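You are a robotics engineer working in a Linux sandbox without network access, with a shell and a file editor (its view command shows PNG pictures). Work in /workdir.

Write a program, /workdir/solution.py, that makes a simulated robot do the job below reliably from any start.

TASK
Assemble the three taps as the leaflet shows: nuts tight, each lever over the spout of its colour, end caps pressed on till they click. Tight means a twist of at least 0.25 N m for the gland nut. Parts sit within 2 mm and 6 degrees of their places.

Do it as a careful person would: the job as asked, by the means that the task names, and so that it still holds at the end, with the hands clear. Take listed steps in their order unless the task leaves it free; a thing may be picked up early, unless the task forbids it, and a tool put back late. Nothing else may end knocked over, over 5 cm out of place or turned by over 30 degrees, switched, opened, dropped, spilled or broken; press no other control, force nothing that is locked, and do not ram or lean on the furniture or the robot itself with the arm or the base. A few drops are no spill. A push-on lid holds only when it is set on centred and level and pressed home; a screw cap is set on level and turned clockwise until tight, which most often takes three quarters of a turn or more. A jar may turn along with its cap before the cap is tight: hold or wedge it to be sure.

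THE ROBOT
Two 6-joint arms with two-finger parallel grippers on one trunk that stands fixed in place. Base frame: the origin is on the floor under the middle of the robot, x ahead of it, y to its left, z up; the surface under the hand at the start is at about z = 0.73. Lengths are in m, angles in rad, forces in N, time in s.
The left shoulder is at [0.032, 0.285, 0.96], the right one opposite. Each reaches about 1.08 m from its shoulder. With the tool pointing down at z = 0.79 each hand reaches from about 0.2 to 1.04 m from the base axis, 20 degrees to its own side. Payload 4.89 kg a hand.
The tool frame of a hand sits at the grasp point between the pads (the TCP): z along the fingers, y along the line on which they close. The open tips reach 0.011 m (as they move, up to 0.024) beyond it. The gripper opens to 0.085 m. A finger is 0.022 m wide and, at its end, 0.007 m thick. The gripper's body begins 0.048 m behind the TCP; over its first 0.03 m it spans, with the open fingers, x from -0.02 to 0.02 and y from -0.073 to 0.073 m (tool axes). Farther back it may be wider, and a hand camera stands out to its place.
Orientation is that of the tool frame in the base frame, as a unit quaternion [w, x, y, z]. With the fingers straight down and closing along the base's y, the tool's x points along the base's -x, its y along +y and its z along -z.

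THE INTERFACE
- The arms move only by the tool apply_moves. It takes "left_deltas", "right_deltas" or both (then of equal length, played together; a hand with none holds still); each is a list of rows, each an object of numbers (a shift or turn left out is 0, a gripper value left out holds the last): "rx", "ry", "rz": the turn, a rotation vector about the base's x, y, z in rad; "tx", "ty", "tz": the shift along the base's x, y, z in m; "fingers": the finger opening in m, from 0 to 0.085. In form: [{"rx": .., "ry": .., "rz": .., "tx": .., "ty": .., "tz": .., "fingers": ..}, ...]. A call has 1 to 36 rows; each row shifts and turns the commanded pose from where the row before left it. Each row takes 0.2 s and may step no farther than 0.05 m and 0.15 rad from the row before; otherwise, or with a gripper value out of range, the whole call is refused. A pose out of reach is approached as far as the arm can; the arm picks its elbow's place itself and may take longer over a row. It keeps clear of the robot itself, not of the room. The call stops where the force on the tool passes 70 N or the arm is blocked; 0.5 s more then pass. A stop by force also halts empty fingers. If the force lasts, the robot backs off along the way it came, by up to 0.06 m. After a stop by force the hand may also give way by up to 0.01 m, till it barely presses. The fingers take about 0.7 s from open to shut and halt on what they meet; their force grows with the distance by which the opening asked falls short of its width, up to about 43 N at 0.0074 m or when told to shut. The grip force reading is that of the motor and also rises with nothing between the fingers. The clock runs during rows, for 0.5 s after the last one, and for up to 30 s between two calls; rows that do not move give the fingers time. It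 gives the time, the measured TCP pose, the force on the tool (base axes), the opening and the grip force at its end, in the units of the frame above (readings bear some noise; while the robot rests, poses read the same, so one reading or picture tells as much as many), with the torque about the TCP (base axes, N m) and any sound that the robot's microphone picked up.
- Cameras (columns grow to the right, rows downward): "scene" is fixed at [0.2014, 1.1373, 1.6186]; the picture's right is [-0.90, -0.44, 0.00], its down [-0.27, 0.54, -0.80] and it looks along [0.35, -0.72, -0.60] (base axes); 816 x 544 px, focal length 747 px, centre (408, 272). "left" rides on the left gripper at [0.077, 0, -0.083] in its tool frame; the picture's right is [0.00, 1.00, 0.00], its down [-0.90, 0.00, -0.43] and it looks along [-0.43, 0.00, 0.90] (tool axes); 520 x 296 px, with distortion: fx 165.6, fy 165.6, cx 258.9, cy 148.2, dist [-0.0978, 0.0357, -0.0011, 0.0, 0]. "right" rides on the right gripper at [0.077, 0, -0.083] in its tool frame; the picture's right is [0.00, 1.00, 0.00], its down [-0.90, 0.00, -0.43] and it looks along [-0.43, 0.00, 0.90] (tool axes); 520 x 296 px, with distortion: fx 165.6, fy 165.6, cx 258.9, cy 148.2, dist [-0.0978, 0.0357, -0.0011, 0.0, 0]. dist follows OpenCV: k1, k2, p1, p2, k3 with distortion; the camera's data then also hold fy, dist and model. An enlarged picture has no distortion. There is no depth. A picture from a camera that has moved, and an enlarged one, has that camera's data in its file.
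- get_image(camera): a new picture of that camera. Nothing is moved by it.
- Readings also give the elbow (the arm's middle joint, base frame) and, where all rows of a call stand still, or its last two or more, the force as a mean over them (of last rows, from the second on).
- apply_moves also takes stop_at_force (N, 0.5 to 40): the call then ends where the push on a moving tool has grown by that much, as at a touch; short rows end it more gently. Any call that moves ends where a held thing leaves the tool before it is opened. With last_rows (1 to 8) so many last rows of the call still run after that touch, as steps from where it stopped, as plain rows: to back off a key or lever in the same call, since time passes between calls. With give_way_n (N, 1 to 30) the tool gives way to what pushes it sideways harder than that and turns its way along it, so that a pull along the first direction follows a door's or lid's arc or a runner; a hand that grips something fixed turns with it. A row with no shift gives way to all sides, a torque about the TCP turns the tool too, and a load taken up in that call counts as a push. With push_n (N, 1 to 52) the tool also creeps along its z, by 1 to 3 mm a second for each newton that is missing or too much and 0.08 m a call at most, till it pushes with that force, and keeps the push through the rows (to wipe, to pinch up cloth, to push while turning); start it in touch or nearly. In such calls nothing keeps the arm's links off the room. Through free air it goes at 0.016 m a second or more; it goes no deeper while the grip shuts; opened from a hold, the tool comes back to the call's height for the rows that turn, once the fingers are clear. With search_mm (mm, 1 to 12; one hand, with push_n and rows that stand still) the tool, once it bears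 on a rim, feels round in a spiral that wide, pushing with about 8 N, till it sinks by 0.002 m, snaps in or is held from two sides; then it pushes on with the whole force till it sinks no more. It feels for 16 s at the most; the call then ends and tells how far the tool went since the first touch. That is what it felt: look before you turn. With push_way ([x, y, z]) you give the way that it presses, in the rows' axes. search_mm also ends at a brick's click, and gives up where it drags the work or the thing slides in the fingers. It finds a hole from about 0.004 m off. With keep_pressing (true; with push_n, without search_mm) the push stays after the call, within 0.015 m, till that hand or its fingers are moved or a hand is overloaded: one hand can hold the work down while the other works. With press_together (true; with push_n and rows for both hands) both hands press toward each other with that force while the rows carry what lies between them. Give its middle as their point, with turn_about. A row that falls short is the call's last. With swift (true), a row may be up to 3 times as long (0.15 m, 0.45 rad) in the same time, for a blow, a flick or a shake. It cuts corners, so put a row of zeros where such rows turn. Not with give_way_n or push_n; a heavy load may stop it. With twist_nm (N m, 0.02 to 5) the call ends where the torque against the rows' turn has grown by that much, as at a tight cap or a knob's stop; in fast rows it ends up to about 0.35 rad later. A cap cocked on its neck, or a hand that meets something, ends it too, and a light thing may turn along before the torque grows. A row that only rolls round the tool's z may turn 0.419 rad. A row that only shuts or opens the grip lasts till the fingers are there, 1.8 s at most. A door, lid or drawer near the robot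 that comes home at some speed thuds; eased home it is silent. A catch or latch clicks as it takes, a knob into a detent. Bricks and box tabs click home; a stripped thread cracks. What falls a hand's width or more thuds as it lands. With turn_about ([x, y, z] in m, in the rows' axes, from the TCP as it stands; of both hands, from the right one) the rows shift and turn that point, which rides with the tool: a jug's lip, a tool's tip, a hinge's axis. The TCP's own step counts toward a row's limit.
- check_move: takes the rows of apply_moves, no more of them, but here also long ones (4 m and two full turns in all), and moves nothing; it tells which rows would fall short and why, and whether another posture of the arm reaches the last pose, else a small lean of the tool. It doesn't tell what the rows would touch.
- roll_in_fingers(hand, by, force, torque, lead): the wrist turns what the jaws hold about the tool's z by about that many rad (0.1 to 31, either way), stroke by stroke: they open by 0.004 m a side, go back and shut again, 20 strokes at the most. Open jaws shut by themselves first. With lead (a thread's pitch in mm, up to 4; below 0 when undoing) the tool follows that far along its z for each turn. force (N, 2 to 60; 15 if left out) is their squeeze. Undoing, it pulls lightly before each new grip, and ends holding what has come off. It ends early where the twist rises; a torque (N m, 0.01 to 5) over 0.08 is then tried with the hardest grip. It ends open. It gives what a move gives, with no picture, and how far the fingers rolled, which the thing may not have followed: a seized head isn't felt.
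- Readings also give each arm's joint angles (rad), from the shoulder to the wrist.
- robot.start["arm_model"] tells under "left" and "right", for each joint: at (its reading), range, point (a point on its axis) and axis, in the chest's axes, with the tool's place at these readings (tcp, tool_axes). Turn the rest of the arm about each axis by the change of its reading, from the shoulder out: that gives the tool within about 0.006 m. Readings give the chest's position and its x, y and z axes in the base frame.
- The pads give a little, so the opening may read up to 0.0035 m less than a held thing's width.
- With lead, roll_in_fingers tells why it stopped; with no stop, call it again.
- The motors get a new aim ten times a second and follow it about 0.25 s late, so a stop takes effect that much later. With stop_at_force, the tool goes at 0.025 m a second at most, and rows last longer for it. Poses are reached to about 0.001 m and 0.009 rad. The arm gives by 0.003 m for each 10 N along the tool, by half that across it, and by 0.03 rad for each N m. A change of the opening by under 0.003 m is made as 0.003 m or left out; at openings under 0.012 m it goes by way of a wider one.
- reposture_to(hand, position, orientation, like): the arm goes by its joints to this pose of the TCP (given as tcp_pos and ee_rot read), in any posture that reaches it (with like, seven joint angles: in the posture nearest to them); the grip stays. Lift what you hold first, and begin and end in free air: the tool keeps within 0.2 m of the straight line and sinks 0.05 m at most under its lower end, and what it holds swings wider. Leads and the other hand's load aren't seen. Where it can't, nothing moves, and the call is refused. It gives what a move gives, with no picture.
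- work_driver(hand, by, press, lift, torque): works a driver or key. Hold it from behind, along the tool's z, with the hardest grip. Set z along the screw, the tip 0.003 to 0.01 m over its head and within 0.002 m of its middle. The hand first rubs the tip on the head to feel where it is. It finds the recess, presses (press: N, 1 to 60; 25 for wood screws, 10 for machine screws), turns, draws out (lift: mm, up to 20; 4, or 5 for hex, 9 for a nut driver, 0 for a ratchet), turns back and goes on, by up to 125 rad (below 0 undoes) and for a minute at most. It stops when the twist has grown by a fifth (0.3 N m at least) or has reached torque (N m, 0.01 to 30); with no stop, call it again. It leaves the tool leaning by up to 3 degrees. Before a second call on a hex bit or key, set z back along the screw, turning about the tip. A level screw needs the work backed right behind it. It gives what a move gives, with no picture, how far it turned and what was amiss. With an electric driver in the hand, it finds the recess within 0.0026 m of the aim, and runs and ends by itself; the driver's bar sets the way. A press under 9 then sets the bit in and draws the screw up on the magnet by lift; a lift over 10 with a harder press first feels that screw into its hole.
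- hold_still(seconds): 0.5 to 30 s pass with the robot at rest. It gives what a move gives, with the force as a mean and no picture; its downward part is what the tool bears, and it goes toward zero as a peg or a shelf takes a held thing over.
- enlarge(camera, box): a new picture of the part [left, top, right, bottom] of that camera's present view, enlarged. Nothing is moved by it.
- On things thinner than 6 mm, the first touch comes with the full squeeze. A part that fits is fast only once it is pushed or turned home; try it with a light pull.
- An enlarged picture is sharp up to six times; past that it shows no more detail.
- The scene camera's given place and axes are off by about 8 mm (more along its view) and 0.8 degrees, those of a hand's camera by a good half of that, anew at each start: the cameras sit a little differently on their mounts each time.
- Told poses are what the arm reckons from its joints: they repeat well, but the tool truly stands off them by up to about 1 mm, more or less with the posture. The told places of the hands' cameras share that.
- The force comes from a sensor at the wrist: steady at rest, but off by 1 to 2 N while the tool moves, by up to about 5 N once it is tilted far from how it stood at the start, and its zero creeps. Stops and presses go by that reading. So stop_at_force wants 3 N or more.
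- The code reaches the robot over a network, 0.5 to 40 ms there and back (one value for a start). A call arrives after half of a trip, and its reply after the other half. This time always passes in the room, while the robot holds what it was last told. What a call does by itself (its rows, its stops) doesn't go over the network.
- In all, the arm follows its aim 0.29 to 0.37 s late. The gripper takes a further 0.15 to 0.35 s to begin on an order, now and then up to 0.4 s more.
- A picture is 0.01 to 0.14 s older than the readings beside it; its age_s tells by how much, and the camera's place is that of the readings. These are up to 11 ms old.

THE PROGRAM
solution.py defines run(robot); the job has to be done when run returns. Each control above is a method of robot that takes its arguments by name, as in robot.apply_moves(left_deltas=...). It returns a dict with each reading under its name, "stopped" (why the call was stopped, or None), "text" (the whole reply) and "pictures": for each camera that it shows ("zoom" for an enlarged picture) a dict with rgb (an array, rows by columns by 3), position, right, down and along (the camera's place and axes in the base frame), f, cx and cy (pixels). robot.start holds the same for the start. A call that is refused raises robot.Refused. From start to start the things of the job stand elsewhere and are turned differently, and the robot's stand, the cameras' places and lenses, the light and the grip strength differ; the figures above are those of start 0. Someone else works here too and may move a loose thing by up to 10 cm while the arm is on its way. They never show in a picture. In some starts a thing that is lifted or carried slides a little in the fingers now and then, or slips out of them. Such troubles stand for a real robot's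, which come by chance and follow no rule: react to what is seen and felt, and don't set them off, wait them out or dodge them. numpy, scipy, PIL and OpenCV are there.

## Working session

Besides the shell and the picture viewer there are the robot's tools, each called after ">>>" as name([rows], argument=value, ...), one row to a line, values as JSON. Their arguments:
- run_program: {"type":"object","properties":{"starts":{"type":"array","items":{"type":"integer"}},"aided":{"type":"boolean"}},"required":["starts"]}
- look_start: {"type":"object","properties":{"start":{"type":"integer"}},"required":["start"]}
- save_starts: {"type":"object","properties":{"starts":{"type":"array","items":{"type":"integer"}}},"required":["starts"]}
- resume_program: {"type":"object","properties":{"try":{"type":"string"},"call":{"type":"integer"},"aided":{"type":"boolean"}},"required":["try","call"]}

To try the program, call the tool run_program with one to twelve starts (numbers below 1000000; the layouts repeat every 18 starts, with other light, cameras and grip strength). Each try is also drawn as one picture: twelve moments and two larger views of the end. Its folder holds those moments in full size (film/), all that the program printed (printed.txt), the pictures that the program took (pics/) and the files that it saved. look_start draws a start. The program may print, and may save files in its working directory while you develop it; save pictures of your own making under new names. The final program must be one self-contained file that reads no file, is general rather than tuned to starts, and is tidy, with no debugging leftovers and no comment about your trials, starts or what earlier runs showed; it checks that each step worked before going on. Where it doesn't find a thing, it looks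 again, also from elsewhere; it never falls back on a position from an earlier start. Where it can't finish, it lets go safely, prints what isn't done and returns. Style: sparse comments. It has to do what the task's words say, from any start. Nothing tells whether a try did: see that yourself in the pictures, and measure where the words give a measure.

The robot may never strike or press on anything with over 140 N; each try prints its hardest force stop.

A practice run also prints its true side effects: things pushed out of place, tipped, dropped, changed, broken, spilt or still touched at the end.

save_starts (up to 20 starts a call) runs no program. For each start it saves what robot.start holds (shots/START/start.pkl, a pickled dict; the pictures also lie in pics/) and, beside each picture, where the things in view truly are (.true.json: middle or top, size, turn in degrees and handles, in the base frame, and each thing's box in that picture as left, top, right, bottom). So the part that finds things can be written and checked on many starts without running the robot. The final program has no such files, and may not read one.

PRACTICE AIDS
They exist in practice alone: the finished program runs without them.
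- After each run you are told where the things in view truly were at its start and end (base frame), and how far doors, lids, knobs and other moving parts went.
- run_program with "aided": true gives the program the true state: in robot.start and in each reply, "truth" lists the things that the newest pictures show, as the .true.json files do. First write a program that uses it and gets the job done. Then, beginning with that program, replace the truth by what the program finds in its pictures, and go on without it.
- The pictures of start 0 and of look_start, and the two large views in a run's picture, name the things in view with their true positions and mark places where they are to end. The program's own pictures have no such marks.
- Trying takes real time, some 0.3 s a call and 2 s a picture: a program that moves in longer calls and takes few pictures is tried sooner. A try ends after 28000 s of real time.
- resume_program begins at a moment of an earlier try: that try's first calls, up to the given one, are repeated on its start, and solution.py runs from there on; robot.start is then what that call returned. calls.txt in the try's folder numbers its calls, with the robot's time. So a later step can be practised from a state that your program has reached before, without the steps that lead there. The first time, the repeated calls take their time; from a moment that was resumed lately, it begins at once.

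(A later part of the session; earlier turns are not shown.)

```bash
cd /workdir && cat src/40_arm.py src/50_bench.py
```

```text
# ---------------------------------------------------------------- one arm with its camera

class Arm:
    def __init__(self, robot, readings, side):
        self.robot, self.readings, self.side = robot, readings, side
        model = robot.start["arm_model"][side]
        chest = pose(readings["chest position"], np.array(readings["chest axes"]).T)
        self.used = [i for i, axis in enumerate(model["axis"]) if any(axis)]
        self.zero = np.array(model["at"])[self.used]
        self.limits = np.array(model["range"])[self.used] + [0.08, -0.08]
        self.limits[2, 0] += 0.15
        self.hinges = carry(chest, model["point"])[self.used]
        self.hinge_axes = np.array(model["axis"])[self.used] @ chest[:3, :3].T
        self.zero_tool = chest @ pose(model["tcp"], Rotation.from_matrix(np.array(model["tool_axes"]).T).as_matrix())
        self.base = self.hinges[0]
        picture = robot.start["pictures"][side]
        self.lens = picture
        self.camera = inverse(self.tool) @ camera_pose(picture)
        self.mount = np.zeros(6)
        self.sounds = []
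        self.load = None
        self.calibrated = False

    def reading(self, name):
        return np.array(self.readings[f"{self.side}_{name}"])

    @property
    def tool(self):
        w, x, y, z = self.reading("ee_rot")
        return pose(self.reading("tcp_pos"), Rotation.from_quat([x, y, z, w]).as_matrix())

    @property
    def opening(self):
        return float(self.reading("opening"))

    @property
    def joints(self):
        return self.reading("joint angles")[self.used]

    def forward(self, joints):
        """The tool's pose at these joint angles, and its Jacobian."""
        T, hinges, axes = np.eye(4), [], []
        for hinge, axis, angle in zip(self.hinges, self.hinge_axes, joints - self.zero):
            hinges.append(carry(T, hinge))
            axes.append(T[:3, :3] @ axis)
            T = T @ turned(np.eye(4), turn(axis * angle), hinge)
        T = T @ self.zero_tool
        return T, np.c_[np.cross(axes, T[:3, 3] - np.array(hinges)), axes].T

    def solve(self, goal):
        """The joint angles for this pose, or None where it is out of easy reach."""
        joints = self.zero.copy()
        joints[0] += self.hinge_axes[0, 2] * (heading(goal[:3, 3] - self.base)
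                                              - heading(self.zero_tool[:3, 3] - self.base))
        joints[5] += turn_vector(inverse(self.forward(joints)[0]) @ goal)[2] * self.roll_sign
        for _ in range(25):
            T, jacobian = self.forward(joints)
            error = np.r_[goal[:3, 3] - T[:3, 3], turn_vector(goal[:3, :3] @ T[:3, :3].T)]
            if np.abs(error).max() < 1e-4:
                joints[5] = wrapped(joints[5])
                inside = ((joints > self.limits[:, 0]) & (joints < self.limits[:, 1])).all()
                return joints if inside and 0.4 < joints[4] < 2.75 else None
            step = np.linalg.solve(jacobian.T @ jacobian + 1e-5 * np.eye(6), jacobian.T @ error)
            joints += step / max(1, np.abs(step).max() / 0.5)
            joints[2] = max(joints[2], 0.1)
        return None

    @property
    def roll_sign(self):
        return np.sign(self.hinge_axes[5] @ self.zero_tool[:3, 2])

    def reaches(self, *goals):
        return all(self.solve(goal) is not None for goal in goals)

    def within_reach(self, T):
        """The pose, drawn toward the arm's base until the arm gets there."""
        inward = along(heading(self.base - T[:3, 3]))
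        nearer = (shifted(T, back * inward) for back in np.r_[0:0.04:0.004, 0.04:0.4:0.015])
        return next((T for T in nearer if self.reaches(T)), T)

    def outward(self, point):
        return heading(point - self.base)

    def call(self, control, **arguments):
        reply = getattr(self.robot, control)(**arguments)
        self.readings.update(reply)
        self.sounds += re.findall(r"^heard: (.*)", reply["text"], re.MULTILINE)
        return reply

    def rows(self, rows, **options):
        """Plays the rows; tells why they were stopped, if they were."""
        for first in range(0, len(rows), 36):
            stopped = self.call("apply_moves", **{f"{self.side}_deltas": rows[first:first + 36]}, **options)["stopped"]
            if stopped:
                return stopped
        return None

    def course(self, goals, stride):
        """For each goal, the poses on a straight line to it, turning the way that the wrist allows."""
        legs, T, joints = [], self.tool, self.joints
        for goal in goals:
            ahead = self.solve(goal)
            way = goal[:3, 3] - T[:3, 3]
            relative = T[:3, :3].T @ goal[:3, :3]
            swing = aligning(UP, relative[:, 2])
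            roll = turn_vector(swing.T @ relative)[2]
            if ahead is not None:
                by_joint = (ahead[5] - joints[5]) * self.roll_sign
                roll += 2 * math.pi * round((by_joint - roll) / (2 * math.pi))
                joints = ahead
            swing = turn_vector(swing)
            count = math.ceil(max(np.linalg.norm(way) / stride, math.hypot(roll, *swing) / 0.14, 1))
            legs.append([pose(T[:3, 3] + way * share, T[:3, :3] @ turn(swing * share) @ spin(roll * share))
                         for share in np.arange(count + 1) / count])
            T = goal
        return legs

    def go(self, *goals, stride=0.04, fingers=None, **options):
        """Moves through the goals, with a short halt at each."""
        legs = [[row(b[:3, 3] - a[:3, 3], turn_vector(b @ inverse(a))) for a, b in itertools.pairwise(leg)] + [row()]
                for leg in self.course(goals, stride)]
        if fingers is not None:
            legs[len(legs) // 2][0]["fingers"] = fingers
        return self.rows(sum(legs, []) + [row()] * (stride > 0.01), **options)

    def touch(self, way, force=5.0):
        """Feels its way that far; tells whether something stopped it."""
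        return bool(self.go(shifted(self.tool, way), stride=0.003, stop_at_force=force))

    def push(self, force, **options):
        self.rows([row()] * 5, push_n=force, push_way=[0, 0, -1], **options)

    def settle(self, goal, point):
        """Goes to the goal and trims what is left of the error at `point`, given in the tool's axes."""
        self.go(goal)
        for _ in range(3):
            error = carry(goal, point) - carry(self.tool, point)
            if np.linalg.norm(error[:2]) < 0.35 * MM:
                break
            self.rows([row(error + 2 * MM * UP), row(-2 * MM * UP)])

    def grip(self, opening):
        self.rows([{"fingers": float(np.clip(opening, 0, 0.085))}])
        return self.opening

    def holds(self):
        return bool(self.load) and self.grips() and -0.005 < self.opening - self.load.kind.width < 0.003

    def grips(self):
        return self.opening > 0.003 and self.reading("gripper_force") > 2

    def box(self, tool, points):
        """The part of the camera's picture that holds these points, were the tool there."""
        x, y, z = carry(inverse(tool @ self.camera @ pose(self.mount[:3], turn(self.mount[3:]))), points).T
        x, y = x / np.maximum(z, 1e-3), y / np.maximum(z, 1e-3)
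        k1, k2 = self.lens["dist"][:2]
        squared = np.minimum(x * x + y * y, 3)
        bend = self.lens["f"] * (1 + k1 * squared + k2 * squared ** 2)
        u, v = self.lens["cx"] + bend * x, self.lens["cy"] + bend * y
        return np.array([u.min(), v.min(), u.max(), v.max()])

    def sees(self, tool, point, radius):
        """Whether the point and its surroundings lie in the clear part of the picture, were the tool there."""
        camera = tool @ self.camera
        ray = point - camera[:3, 3]
        box = self.box(tool, point + radius * np.r_[camera[:3, :2].T, -camera[:3, :2].T])
        height, width = self.lens["rgb"].shape[:2]
        framed = box[0] > 0.15 * width and box[1] > 0 and box[2] < 0.85 * width and box[3] < 0.68 * height
        return framed and between(ray, -UP) < 55 * DEG

    def look(self, point, radius):
        """An enlarged picture of what lies within `radius` of the point."""
        camera = self.tool @ self.camera
        box = self.box(self.tool, point + radius * np.r_[camera[:3, :2].T, -camera[:3, :2].T])
        size = np.array(self.lens["rgb"].shape[1::-1])
        half = np.minimum(size / 2, size * max((box[2:] - box[:2]) / size / 2))
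        middle = np.clip((box[:2] + box[2:]) / 2, half, size - half)
        box = np.rint(np.r_[middle - half, middle + half]).astype(int).tolist()
        view = View(self.robot.enlarge(camera=self.side, box=box)["pictures"]["zoom"], self.mount, self.camera)
        view.hiders += self.hiders(view.tool)
        return view

    def hiders(self, tool):
        held = [(self.load.kind.shape, tool @ self.load.T)] if self.load else []
        return [(fingers(self.opening), tool)] + held

    def bulk(self, opening):
        """Boxes round the hand and what it holds."""
        if not self.load:
            return hand(opening)
        points = carry(self.load.T, self.load.kind.shape.points)
        return np.r_[hand(opening), [np.c_[points.min(0), points.max(0)]]]

    def eye(self, tool):
        return (tool @ self.camera)[:3, 3]


def tip_reach(opening):
    """How far the fingertips reach beyond the TCP."""
    return np.interp(opening / MM, [0, 18, 30, 44, 60, 85], [24, 24.2, 23.5, 21.6, 18.6, 11]) * MM


def fingers(opening):
    inner, tip = opening / MM / 2 + 0.5, tip_reach(opening) / MM
    return Shape(blocks=[(-12, 12, *sorted((side * inner, side * (inner + 14))), tip - 70, tip + 0.5) for side in SIGNS])


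def hand(opening):
    """Boxes, in the tool's axes, that hold the fingers, the gripper, its camera and the wrist."""
    half = opening / MM / 2
    tiers = [(11, half + 8, 24), (12, half + 15, 6), (14, half + 24, -12), (20, 73, -35), (48, 48, -75), (68, 68, -170)]
    boxes = [(-x, x, -y, y, -320, z) for x, y, z in tiers] + [(0, 100, -25, 25, -135, -62)]
    return np.reshape(boxes, (-1, 3, 2)) * MM


def row(shift=(0, 0, 0), rotation=(0, 0, 0)):
    return dict(zip(("tx", "ty", "tz", "rx", "ry", "rz"), map(float, (*shift, *rotation))))



# ---------------------------------------------------------------- what is known of the bench

def sheet(xs, ys, z):
    return np.array([(x, y, z) for x in xs for y in ys])


BAR_TOPS = np.vstack([sheet(*(np.linspace(*span, 2 + int(np.ptp(span) / 0.01)) for span in block[:2]), block[2, 1])
                      for block in BAR.blocks])
BAND = sheet((-0.003, 0, 0.003), (-0.031, -0.034, -0.037), -0.040)
LEAFLET_WIDTH, LEAFLET_GAP, LEAFLET_SLOPE = 0.44, 0.026, 63 * DEG


class Room:
    """The free space among the things on the bench."""

    def __init__(self, bench, but=None):
        self.mat = bench.mat
        clouds = [bench.leaflet()] + [carry(p.T, p.kind.shape.points[::3]) for p in bench.parts if p is not but]
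        if bench.taps:
            clouds.append(carry(bench.bar, BAR_TOPS))
            clouds += [carry(tap, STACKS[stage].points[::3]) for tap, stage in zip(bench.taps, bench.stages)]
        self.cloud = np.vstack(clouds)

    def around(self, tool, boxes):
        """The least distance from the boxes to any thing."""
        points = carry(inverse(tool), self.cloud)
        points = points[np.abs(points[:, :2]).max(1) < 0.16, None]
        gaps = np.maximum(np.maximum(boxes[..., 0] - points, points - boxes[..., 1]), 0)
        return math.sqrt((gaps ** 2).sum(2).min(initial=0.06 ** 2))

    def under(self, tool, boxes):
        """The least height of the boxes over the mat or the table."""
        corners = carry(tool, [corner for box in boxes for corner in itertools.product(*box)])
        return (corners[:, 2] - self.mat.floor(corners)).min()

    def clearance(self, tool, boxes):
        return min(self.around(tool, boxes), self.under(tool, boxes))


class Bench:
    def __init__(self, mat):
        self.mat, self.parts, self.fallen, self.doubted = mat, [], set(), []
        self.leaflet_span = (-0.7, 0.7)
        self.taps, self.stages, self.colours = [], [0, 0, 0], []

    @property
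    def bar(self):
        return self.mat.bar

    def set_taps(self, places):
        axes = spin(heading(places[2] - places[0]))
        self.taps = [pose(place, axes) for place in places]
        self.mat.bar = pose(np.mean(places, 0), axes)

    def leaflet(self):
        rise = np.array([math.cos(LEAFLET_SLOPE), 0, math.sin(LEAFLET_SLOPE)])
        foot = sheet([self.mat.half[0] + LEAFLET_GAP], np.arange(*self.leaflet_span, 0.015), TABLE - MAT_TOP)
        return carry(self.mat.T, np.vstack([foot + length * rise for length in np.arange(0, 0.33, 0.015)]))

    def survey_floor(self, views):
        """Measures the mat, and where the leaflet's foot runs behind it."""
        plans = [Plan(view) for view in views]
        self.mat.fit(np.vstack([plan.green() for plan in plans]))
        bins = np.arange(-0.8, 0.8, 0.01)
        edge = np.zeros(len(bins) + 1)
        for plan in plans:
            local = self.mat.local(plan.grid)
            strip = np.abs(local[..., 0] - self.mat.half[0] - 0.055) < 0.038
            strength = cv2.blur(plan.field(TABLE)[..., 0], (1, 9))
            np.maximum.at(edge, np.digitize(local[strip][:, 1], bins), strength[strip])
        width = round(LEAFLET_WIDTH / 0.01)
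        first = bins[np.convolve(edge[1:], np.ones(width), "valid").argmax()]
        self.leaflet_span = (first - 0.01, first + LEAFLET_WIDTH + 0.02)

    def hides(self, point, eye):
        return not unhidden(point[None], eye, [(BAR, self.bar)])[0]

    def vacant(self, grid, floor, height, eye):
        """Where on the grid a loose part could lie on this floor, with its top in sight."""
        x, y = np.moveaxis(self.mat.local(grid), -1, 0)
        behind = (x > self.mat.half[0] + LEAFLET_GAP + 0.01) & (y > self.leaflet_span[0]) & (y < self.leaflet_span[1])
        free = ~behind & (np.abs(self.mat.floor(grid) - floor) < 0.007)
        for tap in self.taps:
            free &= np.linalg.norm(grid - tap[:2, 3], axis=2) > 0.025
        tops = np.c_[grid[free], np.full(free.sum(), floor + height)]
        free[free] = unhidden(tops, eye, [(BAR, self.bar)])
        return free

    def note_parts(self, views):
        """Replaces the parts in the views' field by those that the views show now."""
        def covered(part):
            return any(view.shows(view.pixel(part.core()), 45).all() and unhidden(part.core(), view.eye, view.hiders).all()
                       for view in views)

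        found = [part for view in views for part in spot(view, self)]
        for part in found:
            part.score -= 0.15 * sum(other.kind is part.kind and other.overlaps(part) for other in self.doubted)
            if part.kind is CARTRIDGES and part.tilt < 45 * DEG and part.score > 0.8:
                part.score += 0.15  # seen aslant, a standing one also passes for a lying one
        candidates = [part for part in found if part.score > 0.55] + [part for part in self.parts if not covered(part)]
        self.parts = []
        for part in sorted(candidates, key=lambda part: -part.score):
            if not any(part.overlaps(other) for other in self.parts):
                self.parts.append(part)

    def needed(self, kind):
        return sum(stage <= KINDS.index(kind) for stage in self.stages)

    def loose(self, kind, colour=None):
        """The parts of this kind, as many as are still needed, that were seen best."""
        parts = [part for part in self.parts if part.kind is kind and colour in (None, part.colour)]
        return sorted(parts, key=lambda part: -part.score)[:1 if colour else self.needed(kind)]

    def find_bar(self, views):
        """Looks for three taps in a row; the coloured bands tell on which side the spouts are."""
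        sightings = {stage: [] for stage in self.stages}
        for stage, seen in sightings.items():
            stack = STACKS[stage]
            patterns = [stencil(stack, pose(axes=axes)) for axes in headings(np.eye(3), 24 if stage > 4 else 8)]
            for view in views:
                for peak in Plan(view).peaks(patterns, RIM_TOP, 4):
                    T, score = locate(stack, [peak], [view], 4 * MM, [0.01, 0.01, 0.001, 0.001, 0.001, 0.1])
                    if score > 0.3:
                        seen.append((T[:3, 3], score))
        rows = []
        for (a, a_score), (c, c_score) in itertools.product(*(sightings[stage] for stage in self.stages[::2])):
            if abs(apart(a, c) - 2 * PITCH) < 0.015 and (not self.taps or (c - a) @ self.bar[:3, 0] > 0):
                rows += [(a_score + b_score + c_score, np.array([a, b, c]))
                         for b, b_score in sightings[self.stages[1]] if apart(b, (a + c) / 2) < 0.012]
        if not rows:
            return False
        best, places = max(rows, key=lambda row: row[0])
        if not self.colours:
            rows = [(self.bands(places, views), score, places) for score, places in rows if score > best - 0.3]
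            bands, _, places = max(rows, key=lambda row: np.ptp(row[0]) + row[1])
            if np.diff(np.sort(bands)).min() < 0.08:
                return False
            self.colours = [("blue", "white", "orange")[rank] for rank in bands.argsort().argsort()]
        self.set_taps(places)
        return True

    def bands(self, places, views):
        """How warm in colour the band on each spout is."""
        axes, values = spin(heading(places[2] - places[0])), []
        for place in places:
            tap = pose(place, axes)
            points, seen = carry(tap, BAND), []
            for view in views:
                if (view.shows(view.pixel(points)) & unhidden(points, view.eye, [(HOUSING, tap)])).all():
                    seen.append(np.median(warmth(colours([view], points))))
            values.append(np.median(seen or [0]))
        return np.array(values)


# ---------------------------------------------------------------- grasps and places

Grasp = namedtuple("Grasp", "tool opening pitch cost")
Load = namedtuple("Load", "kind T")


def pad_cover(kind, T, tool):
    """How long a stretch of the part's waist lies between the pads."""
    heights = np.arange(*kind.waist, 0.25 * MM)
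    x, _, z = carry(inverse(tool) @ T, heights[:, None] * UP).T
    return 0.25 * MM * np.sum((np.abs(x) < 0.0105) & (z < tip_reach(kind.width)))


def grasp_pose(part, axes, pitch, offset, mat):
    """The tool as deep over the part's waist as the floor and the part's shoulder allow."""
    kind = part.kind
    half = np.ptp(kind.waist) / 2
    cos, sin = abs(math.cos(pitch)), abs(math.sin(pitch))
    depth = (half - 1.7 * MM) * cos + 0.008 * sin
    if kind is CARTRIDGES:
        depth = min(depth, (half - 0.011 * sin) / max(cos, 0.1))
    tips = pose(carry(part.T, kind.waist.mean() * UP) + axes @ [offset, 0, depth], axes)
    if pitch or part.tilt < 3 * DEG:
        ys = np.array([0, 0.007, 0.014]) + kind.width / 2
        corners = carry(tips, sheet(np.linspace(-0.011, 0.011, 9), np.r_[ys, -ys], 0))
        lack = (mat.floor(corners) + 1.3 * MM - corners[:, 2]).max()
        tips = tips @ pose(max(lack, 0) / axes[2, 2] * UP)
    return tips @ pose(-tip_reach(kind.width) * UP)


def grasps(arm, part, bench, square=False):
    """Ways for the arm to take the part, the best first; `square` ones come along the part's axis."""
    kind, axis = part.kind, part.T[:3, 2]
    if kind is LEVERS:
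        closings = [side * part.T[:3, 0] for side in SIGNS]
    elif abs(axis[2]) > math.cos(3 * DEG):
        closings = [np.cross(axis, along(angle)) for angle in np.radians(np.arange(0, 360, 15))]
    else:
        closings = [side * np.cross(axis, UP) for side in SIGNS]
    pitches = [0] if square else np.radians(np.arange(-180, 180, 9))
    room, options = Room(bench, part), []
    for closing, pitch in itertools.product(closings, pitches):
        axes = frame(closing, -axis) @ turn([0, pitch, 0])
        if between(axes[:, 2], -UP) > 56 * DEG:
            continue
        for offset in (0, -0.005, 0.005, -0.0075, 0.0075) if pitch or bench.mat.beyond(part.middle) > -0.015 else (0,):
            tool = grasp_pose(part, axes, pitch, offset, bench.mat)
            cover = pad_cover(kind, part.T, tool)
            if cover > 3.2 * MM:
                off_facing = abs(wrapped(facing_of(tool) - arm.outward(part.middle)))
                cost = abs(pitch) + 0.1 * off_facing + 20 * abs(offset) + 150 * max(0, 5.5 * MM - cover)
                options.append((cost, tool, pitch))
    ranked = []
    for cost, tool, pitch in options:
        for play in (0.013, 0.007):
            boxes = hand(kind.width + play)
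            gap = room.around(tool, boxes)
            if gap > 0.001 and room.under(tool, boxes[3:]) > 0.008:
                cost += 50 * max(0, 0.008 - gap) + 50 * (0.013 - play) + 0.5 * bench.hides(part.middle, arm.eye(tool))
                ranked.append(Grasp(tool, kind.width + play, pitch, cost))
                break
    for grasp in sorted(ranked, key=lambda grasp: grasp.cost):
        if arm.reaches(grasp.tool, above(grasp, part)):
            yield grasp


def above(grasp, part):
    """The pose on the way in at which the fingertips are still clear of the part."""
    nearest = carry(inverse(grasp.tool) @ part.T, part.kind.shape.points)[:, 2].min()
    return grasp.tool @ pose((nearest - 0.024 - 0.022) * UP)


def entry(kind):
    """The height over the rim from which the part's foot is lowered by feel."""
    return 0.005 if kind is CARTRIDGES else 0.050


def home(kind):
    """The height over the rim under which the part's foot has arrived, but for screwing or pressing."""
    return kind.seat + {NUTS: 0.008, CAPS: 0.004}.get(kind, 0.0028)


def fittings(arm, load, tap):
    """Poses of the tool that hold the part at the entry to the tap, the handiest first."""
    count = {LEVERS: 1, CARTRIDGES: 2}.get(load.kind, 12)
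    tools = [tap @ pose(entry(load.kind) * UP, axes) @ inverse(load.T) for axes in headings(np.eye(3), count)]
    tools.sort(key=lambda tool: abs(wrapped(facing_of(tool) - arm.outward(tap[:3, 3]))))
    return (tool for tool in tools if arm.reaches(tool))


def free_spots(bench, worker, kind, near, but=None):
    """Places on the mat with room round them that the worker gets at with ease, the best first."""
    mat, cloud = bench.mat, Room(bench, but).cloud
    spots = carry(mat.T, sheet(*(np.arange(0.05 - half, half - 0.045, 0.02) for half in mat.half), 0))
    room = KDTree(cloud[:, :2]).query(spots[:, :2])[0] - kind.size
    distance = np.linalg.norm((spots - worker.base)[:, :2], axis=1)
    cost = np.linalg.norm((spots - near)[:, :2], axis=1) + 6 * np.maximum(0.08 - room, 0) + np.maximum(distance - 0.72, 0)
    usable = (room > 0.025) & (distance > 0.42) & (distance < 0.84)
    return spots[usable][cost[usable].argsort()]


def placings(arm, load, spot, bench, worker, upright):
    """Poses of the tool that set the part down there: upright, or on its side with its top toward the worker."""
    kind, room = load.kind, Room(bench)
    outward = worker.outward(spot)
    if upright:
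        turns = [frame(along(arm.outward(spot) + angle * DEG), UP)
                 for angle in (90, -90, 60, 120, -60, -120, 30, 150, -30, -150, 0, 180)]
    else:
        turns = [frame(side * along(outward + angle + math.pi / 2), -along(outward + angle))
                 for angle in (0, 0.5, -0.5) for side in SIGNS]
    tools = []
    for axes in turns:
        axes = axes @ frame(load.T[1, :3], UP).T
        T = pose(spot - axes @ kind.middle * [1, 1, 0] - (kind.shape.points @ axes[2]).min() * UP, axes)
        tools.append(T @ inverse(load.T))
    boxes = hand(kind.width + 0.013)
    for tool in sorted(tools, key=lambda tool: abs(wrapped(facing_of(tool) - arm.outward(spot)))):
        fits = room.around(tool, boxes) > 0.01 and room.under(tool, boxes[3:]) > 0.008
        if fits and between(tool[:3, 2], -UP) < 60 * DEG and arm.reaches(tool, shifted(tool, 0.03 * UP)):
            yield tool
```

```bash
cd /workdir && sed -n 1,330p src/60_job.py
```

```text
# ---------------------------------------------------------------- the job

TORQUE = 0.4
RING_SQUEEZE = 0.025
ATTEMPTS = 10
CALIBRATION_POSES = (  # facing, lean, ahead, aside, height
    (0, 0, 0.05, 0, 0.10), (0, -0.4, 0, 0, 0.12), (0, 0.5, -0.04, 0, 0.12), (1.3, 0, 0.02, 0, 0.09),
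    (2.6, 0, 0.04, 0, 0.09), (0.6, 0, 0, 0.09, 0.12), (0, 0, 0.03, 0, 0.22), (-0.6, 0, 0, -0.09, 0.12),
    (-1.3, 0, 0.02, 0, 0.09), (-2.6, 0, 0.04, 0, 0.09))


class Job:
    """The worker is the arm nearer to the bar; the helper passes it what lies beyond its reach."""

    def __init__(self, robot):
        readings = dict(robot.start)
        self.troubles = (Trouble, robot.Refused, ValueError)
        self.arms = [Arm(robot, readings, side) for side in ("left", "right")]
        self.worker, self.helper = self.arms
        self.parked = set()
        self.bench = Bench(rough_mat(robot.start["pictures"]["scene"]))

    # ------------------------------------------------------------ getting about

    def park(self, arm):
        if arm not in self.parked:
            place = [arm.base[0] + 0.36, arm.base[1] * 1.43, TABLE + 0.32]
            self.travel(arm, pose(place, downward(0)), alone=False)
            self.parked.add(arm)

    def travel(self, arm, goal, opening=None, alone=True):
        """Takes the hand to the goal, over whatever stands between."""
        if alone:
            self.park(self.arms[arm is self.arms[0]])
        self.parked.discard(arm)
        room, start = Room(self.bench), arm.tool
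        boxes = arm.bulk(max(arm.opening, opening or 0))
        best = None
        for rise in (None, 0, 0.02, 0.04, 0.07, 0.1, 0.14, 0.18):
            route = [goal]
            if rise is not None:
                level = max(start[2, 3], goal[2, 3]) + rise
                route = [arm.within_reach(shifted(T, (level - T[2, 3]) * UP)) for T in (start, goal)] + route
            elif apart(start[:3, 3], goal[:3, 3]) > 0.12 and min(start[2, 3], goal[2, 3]) < RIM_TOP + 0.06:
                continue
            margin = min(room.clearance(T, boxes) for T in arm.course(route, 0.015)[len(route) // 2])
            if best is None or margin > best[0] + MM:
                best = margin, route
            if margin > 0.018:
                break
        stride = 0.025 if arm.load else 0.04
        stopped = arm.go(*best[1], stride=stride, fingers=opening)
        if not stopped and np.linalg.norm(arm.tool[:3, 3] - goal[:3, 3]) > 0.003:
            stopped = arm.go(goal, stride=stride)
        if stopped:
            raise Trouble(f"the {arm.side} arm was stopped: {stopped}")

    def free(self, arm, tool, gap=0.012):
        return Room(self.bench).clearance(tool, arm.bulk(arm.opening)) > gap and arm.reaches(tool)

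    def look(self, arm, point, radius):
        view = arm.look(point, radius)
        if self.bench.taps:
            view.hiders.append((BAR, self.bench.bar))
        return view

    # ------------------------------------------------------------ looking round

    def overlook(self, points, arms, twist=0.0):
        """Pictures from well above these points, each by the nearest of the arms."""
        views = []
        for arm in arms[::-1]:
            for point in points:
                if arm is not min(arms, key=lambda other: apart(other.base, point)):
                    continue
                facing = 0.4 * arm.outward(point) + twist
                ideal = pose([*point[:2] + 0.04 * along(facing)[:2], TABLE + 0.25], downward(facing))
                nearer = (shifted(ideal, -back * along(arm.outward(point))) for back in np.arange(0, 0.3, 0.02))
                tool = next((T for T in nearer if self.free(arm, T, 0.05)), None)
                if tool is not None:
                    self.travel(arm, tool, None if arm.load else 0.085)
                    views.append(self.look(arm, point, 0.125))
        return views

    def tiles(self, margin):
        mat = self.bench.mat
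        across, lengthwise = mat.half + [-0.02, 0.02] + margin
        columns = np.linspace(-lengthwise, lengthwise, 2 + int(2 * lengthwise / 0.25))
        rows = np.linspace(-across, across + 0.02, 2 + int(2 * across / 0.2))
        return carry(mat.T, [(x, y, 0) for k, y in enumerate(columns) for x in rows[::(-1) ** k]])

    def calibrate(self, arm, marks):
        """Looks at the marks, (shape, pose) each, from all round; solves for the camera's mount and their places."""
        first = np.array([T[:3, 3] for _, T in marks])
        places, middle, sights, before = first, first.mean(0), [], arm.mount.copy()

        def misfit(x):
            errors = [x[:6] / np.repeat([4 * MM, 0.5 * DEG], 3), (x[6:] - first.ravel()) / (15 * MM)]
            for view, index, uv in sights:
                view.remount(x[:6])
                place = x[6 + 3 * index:9 + 3 * index]
                error = (view.pixel(place) - uv) / view.scale(place) / (0.25 * MM)
                errors.append(error / (1 + error @ error / 16) ** 0.25)
            return np.concatenate(errors)

        for facing, lean, ahead, aside, height in CALIBRATION_POSES:
            facing += arm.outward(middle)
            place = middle + spin(facing) @ [ahead, aside, height]
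            place[2] = max(place[2], TABLE + 0.13)
            tool = arm.within_reach(pose(place, downward(facing, lean)))
            if not self.free(arm, tool, 0.025):
                continue
            self.travel(arm, tool)
            for index, (shape, T) in enumerate(marks):
                if arm.sees(arm.tool, places[index], 0.02):
                    view = arm.look(places[index], 0.036)
                    T, score = locate(shape, [pose(places[index], T[:3, :3])], [view], 0.015, [0.02] * 3 + [0.01] * 3)
                    if score > 0.35:
                        sights.append((view, index, view.pixel(T[:3, 3])))
            x = least_squares(misfit, np.r_[arm.mount, places.ravel()], x_scale=MM).x
            arm.mount[:], places = x[:6], x[6:].reshape(-1, 3)
        errors = np.abs(misfit(np.r_[arm.mount, places.ravel()])[6 + places.size:])
        if len(sights) < 4 * len(marks) or np.percentile(errors, 90) > 2.5:
            arm.mount[:] = before
            raise Missing(f"the {arm.side} camera could not be checked")
        arm.calibrated = True
        return places

    def survey(self, attempt):
        """Finds the bar, the mat, the leaflet and the parts; later attempts look wider and from other sides."""
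        bench = self.bench
        views = self.overlook(self.tiles(min(0.02 * attempt, 0.12)), self.arms, (0, 0.7, -0.7)[attempt % 3])
        if not self.worker.calibrated:
            if not bench.find_bar(views):
                raise Missing("the bar is not to be seen")
            self.worker, self.helper = sorted(self.arms, key=lambda arm: max(apart(arm.base, T[:3, 3]) for T in bench.taps))
            bench.set_taps(self.calibrate(self.worker, [(HOUSING, tap) for tap in bench.taps]))
        if not self.helper.calibrated:
            bench.survey_floor(views)
            bench.note_parts([view for view in views if view.mount is self.helper.mount])
            marks = [part for part in bench.parts if not part.kind.keyed and part.score > 0.8 and part.tilt < 3 * DEG]
            for part in sorted(marks, key=lambda part: abs(apart(self.helper.base, part.middle) - 0.6))[:3]:
                with contextlib.suppress(Missing):
                    self.calibrate(self.helper, [(part.kind.shape, part.T)])
                    break
        for view in views:
            view.remount(view.mount)
        bench.survey_floor(views)
        bench.note_parts(views)

    def search(self, point, attempt):
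        """Looks again for parts round this point."""
        arms = [self.worker] if apart(self.worker.base, point) < 0.9 else self.arms
        spots = [np.r_[point[:2] + [x, y], MAT_TOP] for x, y in ((-0.07, -0.05), (0.07, -0.05), (0.07, 0.05), (-0.07, 0.05))]
        self.bench.note_parts(self.overlook(spots, arms, (0, 0.7, -0.7)[attempt % 3]))

    def two_views(self, arm, point, radius, last, opening=None):
        """Close pictures of the point from one side, and then from the pose `last`."""
        asides = (shifted(last, spin(facing_of(last)) @ [ahead, aside, up]) for up in (0.01, 0.04, 0.08)
                  for ahead, aside in ((0.06, 0), (0.03, 0.06), (0.03, -0.06), (0, 0.07), (0, -0.07)))
        asides = (T for T in asides if arm.sees(T, point, 0.01) and not self.bench.hides(point, arm.eye(T)))
        views = []
        for tool in [*itertools.islice((T for T in asides if self.free(arm, T, 0.02)), 1), last]:
            self.travel(arm, tool, opening)
            views.append(self.look(arm, point, radius))
        return views

    def inspect(self, arm, part, grasp):
        """Measures the part, ending over it."""
        views = self.two_views(arm, part.middle, part.kind.size + 0.018, above(grasp, part), grasp.opening)
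        seen = measure(part, views, self.bench)
        self.bench.parts.remove(part)
        if seen is None:
            self.bench.doubted.append(part)
            raise Missing(f"the {part.kind.name} is not where it was", part.middle)
        self.bench.parts.append(seen)
        return seen

    def sight_tap(self, index, tool):
        """Measures the tap's place from near this pose of the tool, past what the hand holds."""
        arm, bench = self.worker, self.bench
        stack, tap = STACKS[bench.stages[index]], bench.taps[index]
        top = tap[:3, 3] + 0.015 * UP * (bench.stages[index] > 0)

        def in_sight(T):
            points, _ = stack.edges(tap, arm.eye(T))
            return arm.sees(T, top, 0.015) * np.mean(unhidden(points, arm.eye(T), arm.hiders(T)))

        poses = [arm.within_reach(shifted(tool, spin(facing_of(tool)) @ [ahead, aside, up])) for up in (0.04, 0.07)
                 for ahead, aside in ((0, 0), (0.035, 0), (0.065, 0), (0.02, 0.05), (0.02, -0.05))]
        self.travel(arm, max((T for T in poses if self.free(arm, T)), key=lambda T: min(in_sight(T), 0.85), default=poses[0]))
        T, score = locate(stack, [tap], [self.look(arm, top, 0.04)], 0.012, [0.02, 0.02, 0.0003, 0.001, 0.001, 0.03])
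        if score < 0.33:
            return False
        moved = (T - tap)[:3, 3] * [1, 1, 0]
        bench.taps[index] = shifted(tap, moved)
        return np.linalg.norm(moved) < 0.004

    def find_bar_again(self):
        bench = self.bench
        for spread in (0.08, 0.15):
            near = carry(bench.bar, [(x * spread, y * spread, 0) for x, y in ((-1, -1), (1, -1), (1, 1), (-1, 1))])
            if bench.find_bar(self.overlook(near * [1, 1, 0] + MAT_TOP * UP, [self.worker])):
                return
        raise Trouble("the bar is not where it was")

    def on_tap(self, index, views):
        """The tap's next part, if the views show it there."""
        tap, stage = self.bench.taps[index], self.bench.stages[index]
        kind = KINDS[stage]
        for view in views:
            view.hiders.append((STACKS[stage], tap))
        play = [0.001, 0.001, 0.004, 0.03, 0.03, 0.1]
        guesses = [tap @ pose(height * UP) for height in np.arange(kind.seat, entry(kind), 0.004)]
        low, high = (Part(kind, locate(kind.shape, some, views, 0.005, play)[0], views) for some in (guesses[:1], guesses[1:]))
        part = high if high.score > low.score + 0.05 else low
        return part if part.score > 0.6 and apart(part.T[:3, 3], tap[:3, 3]) < 0.005 else None

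    def examine_tap(self, index):
        arm, tap = self.worker, self.bench.taps[index]
        kind = KINDS[self.bench.stages[index]]
        top = carry(tap, (kind.seat + kind.height) * UP)
        tool = arm.within_reach(pose(tap[:3, 3] + 0.105 * UP, downward(arm.outward(top))))
        return self.on_tap(index, self.two_views(arm, top, kind.size + 0.025, tool, 0.07))

    # ------------------------------------------------------------ taking and setting down

    def pick(self, arm, part, grasp, rise=0.012):
        kind, hover = part.kind, above(grasp, part)
        self.travel(arm, hover, grasp.opening)
        if abs(arm.opening - grasp.opening) > 0.003:
            arm.grip(grasp.opening)
        if arm.go(grasp.tool, stride=0.004, stop_at_force=5):
            arm.go(arm.tool @ pose(-MM * UP))
        if pad_cover(kind, part.T, arm.tool) > 2 * MM:
            arm.grip(RING_SQUEEZE if kind is RINGS else 0)
            arm.load = Load(kind, centred(kind, inverse(arm.tool) @ part.T))
        self.bench.parts = [other for other in self.bench.parts if other is not part]
        if not arm.holds():
            self.let_go(arm, grasp.opening, hover)
            raise Missing(f"the {kind.name} was missed", part.middle)
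        if arm.go(shifted(arm.tool, rise * UP), stride=0.005, stop_at_force=12) and arm.holds():
            self.let_go(arm, grasp.opening, hover)
            raise Missing(f"the {kind.name} is caught", part.middle)
        if arm.holds() and hover[2, 3] > arm.tool[2, 3]:
            arm.go(arm.within_reach(shifted(hover, 0.005 * UP)), stride=0.015)
        self.check_load(arm)

    def let_go(self, arm, opening, then):
        arm.grip(opening)
        arm.load = None
        arm.go(arm.within_reach(then), stride=0.02)

    def check_load(self, arm):
        """Measures how the part sits between the fingers."""
        kind, held = arm.load
        if arm.holds():
            view = arm.look(carry(arm.tool @ held, kind.middle), kind.size + 0.014)
            view.hiders = view.hiders[:1]
            T, score = measure_held(kind, held, arm.opening, view)
            if score > 0.45 * kind.usual:
                arm.load = Load(kind, T)
                return
        raise Trouble(f"the {kind.name} is not in the hand as it was")

    def placing(self, arm, load, spots, upright):
        """Where the arm can set the part down so that the worker can go on with it."""
        spots = [spot for spot in spots if apart(arm.base, spot) < 0.9][:24:2]
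        return next((tool for spot in spots for tool in placings(arm, load, spot, self.bench, self.worker, upright)), None)

    def set_down(self, arm, tool):
        kind, before = arm.load
        self.travel(arm, shifted(tool, 0.03 * UP))
        self.check_load(arm)
        arm.go(shifted(tool @ before @ inverse(arm.load.T), 0.008 * UP), stride=0.01)
        arm.touch(-0.016 * UP, 4)
        T = arm.tool @ arm.load.T
        self.let_go(arm, kind.width + 0.013, arm.tool @ pose(-(0.03 + 0.5 * kind.height) * UP))
        part = Part(kind, self.bench.mat.rests(kind, T)[0], [arm.look(carry(T, kind.middle), kind.size + 0.02)])
        part.score = max(part.score, 1.0)
        self.bench.parts.append(part)
        return part

    def unload(self, arm):
        """Sets down by feel whatever the fingers still hold; tells where to look for it."""
        kind, held = arm.load
        self.bench.fallen.add(kind)
        if arm.grips():
            arm.go(arm.within_reach(shifted(arm.tool, max(0, RIM_TOP + 0.14 - arm.tool[2, 3]) * UP)), stride=0.01)
            spots = free_spots(self.bench, self.worker, kind, arm.tool[:3, 3])
            tool = self.placing(arm, arm.load, spots, True)
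            if tool is None:
                spot = min(spots[:100], key=lambda spot: max(apart(arm.base, spot), 0.8))
                tool = pose(spot + 0.03 * UP, downward(arm.outward(spot)))
                tool = shifted(tool, np.linalg.norm(held[:3, 3]) * UP)
            with contextlib.suppress(Trouble):
                self.travel(arm, arm.within_reach(shifted(tool, 0.045 * UP)))
                arm.touch(-0.1 * UP, 4)
        place = arm.tool[:3, 3]
        self.let_go(arm, max(arm.opening, kind.width) + 0.013, arm.tool @ pose(-0.06 * UP))
        return place

    def plan(self, part, index):
        """The arm, its grasp, and the pose for setting the part down first where it cannot go straight to the tap."""
        def load(grasp):
            return Load(part.kind, inverse(grasp.tool) @ part.T)

        if part.tilt < 45 * DEG:
            for grasp in itertools.islice(grasps(self.worker, part, self.bench, square=True), 6):
                if next(fittings(self.worker, load(grasp), self.bench.taps[index]), None) is not None:
                    return self.worker, grasp, None
        choices = [(arm, grasp) for arm in (self.worker, self.helper) if apart(arm.base, part.middle) < 1.12
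                   for grasp in itertools.islice(grasps(arm, part, self.bench), 30)]
        choices.sort(key=lambda choice: choice[1].cost)
        spots = free_spots(self.bench, self.worker, part.kind, part.middle, part)
        for upright in (True, False)[:1 + (part.tilt > 45 * DEG)]:
            for arm, grasp in choices:
                lean = abs(grasp.pitch) if upright else abs(math.pi / 2 - abs(grasp.pitch))
                tool = self.placing(arm, load(grasp), spots, upright) if lean < 56 * DEG else None
                if tool is not None:
                    return arm, grasp, tool
        return None

    def fetch(self, index):
        """Gets the tap's next part into the worker's hand."""
        kind = KINDS[self.bench.stages[index]]
        colour = self.bench.colours[index] if kind is LEVERS else None
        parts = self.bench.loose(kind, colour)
```

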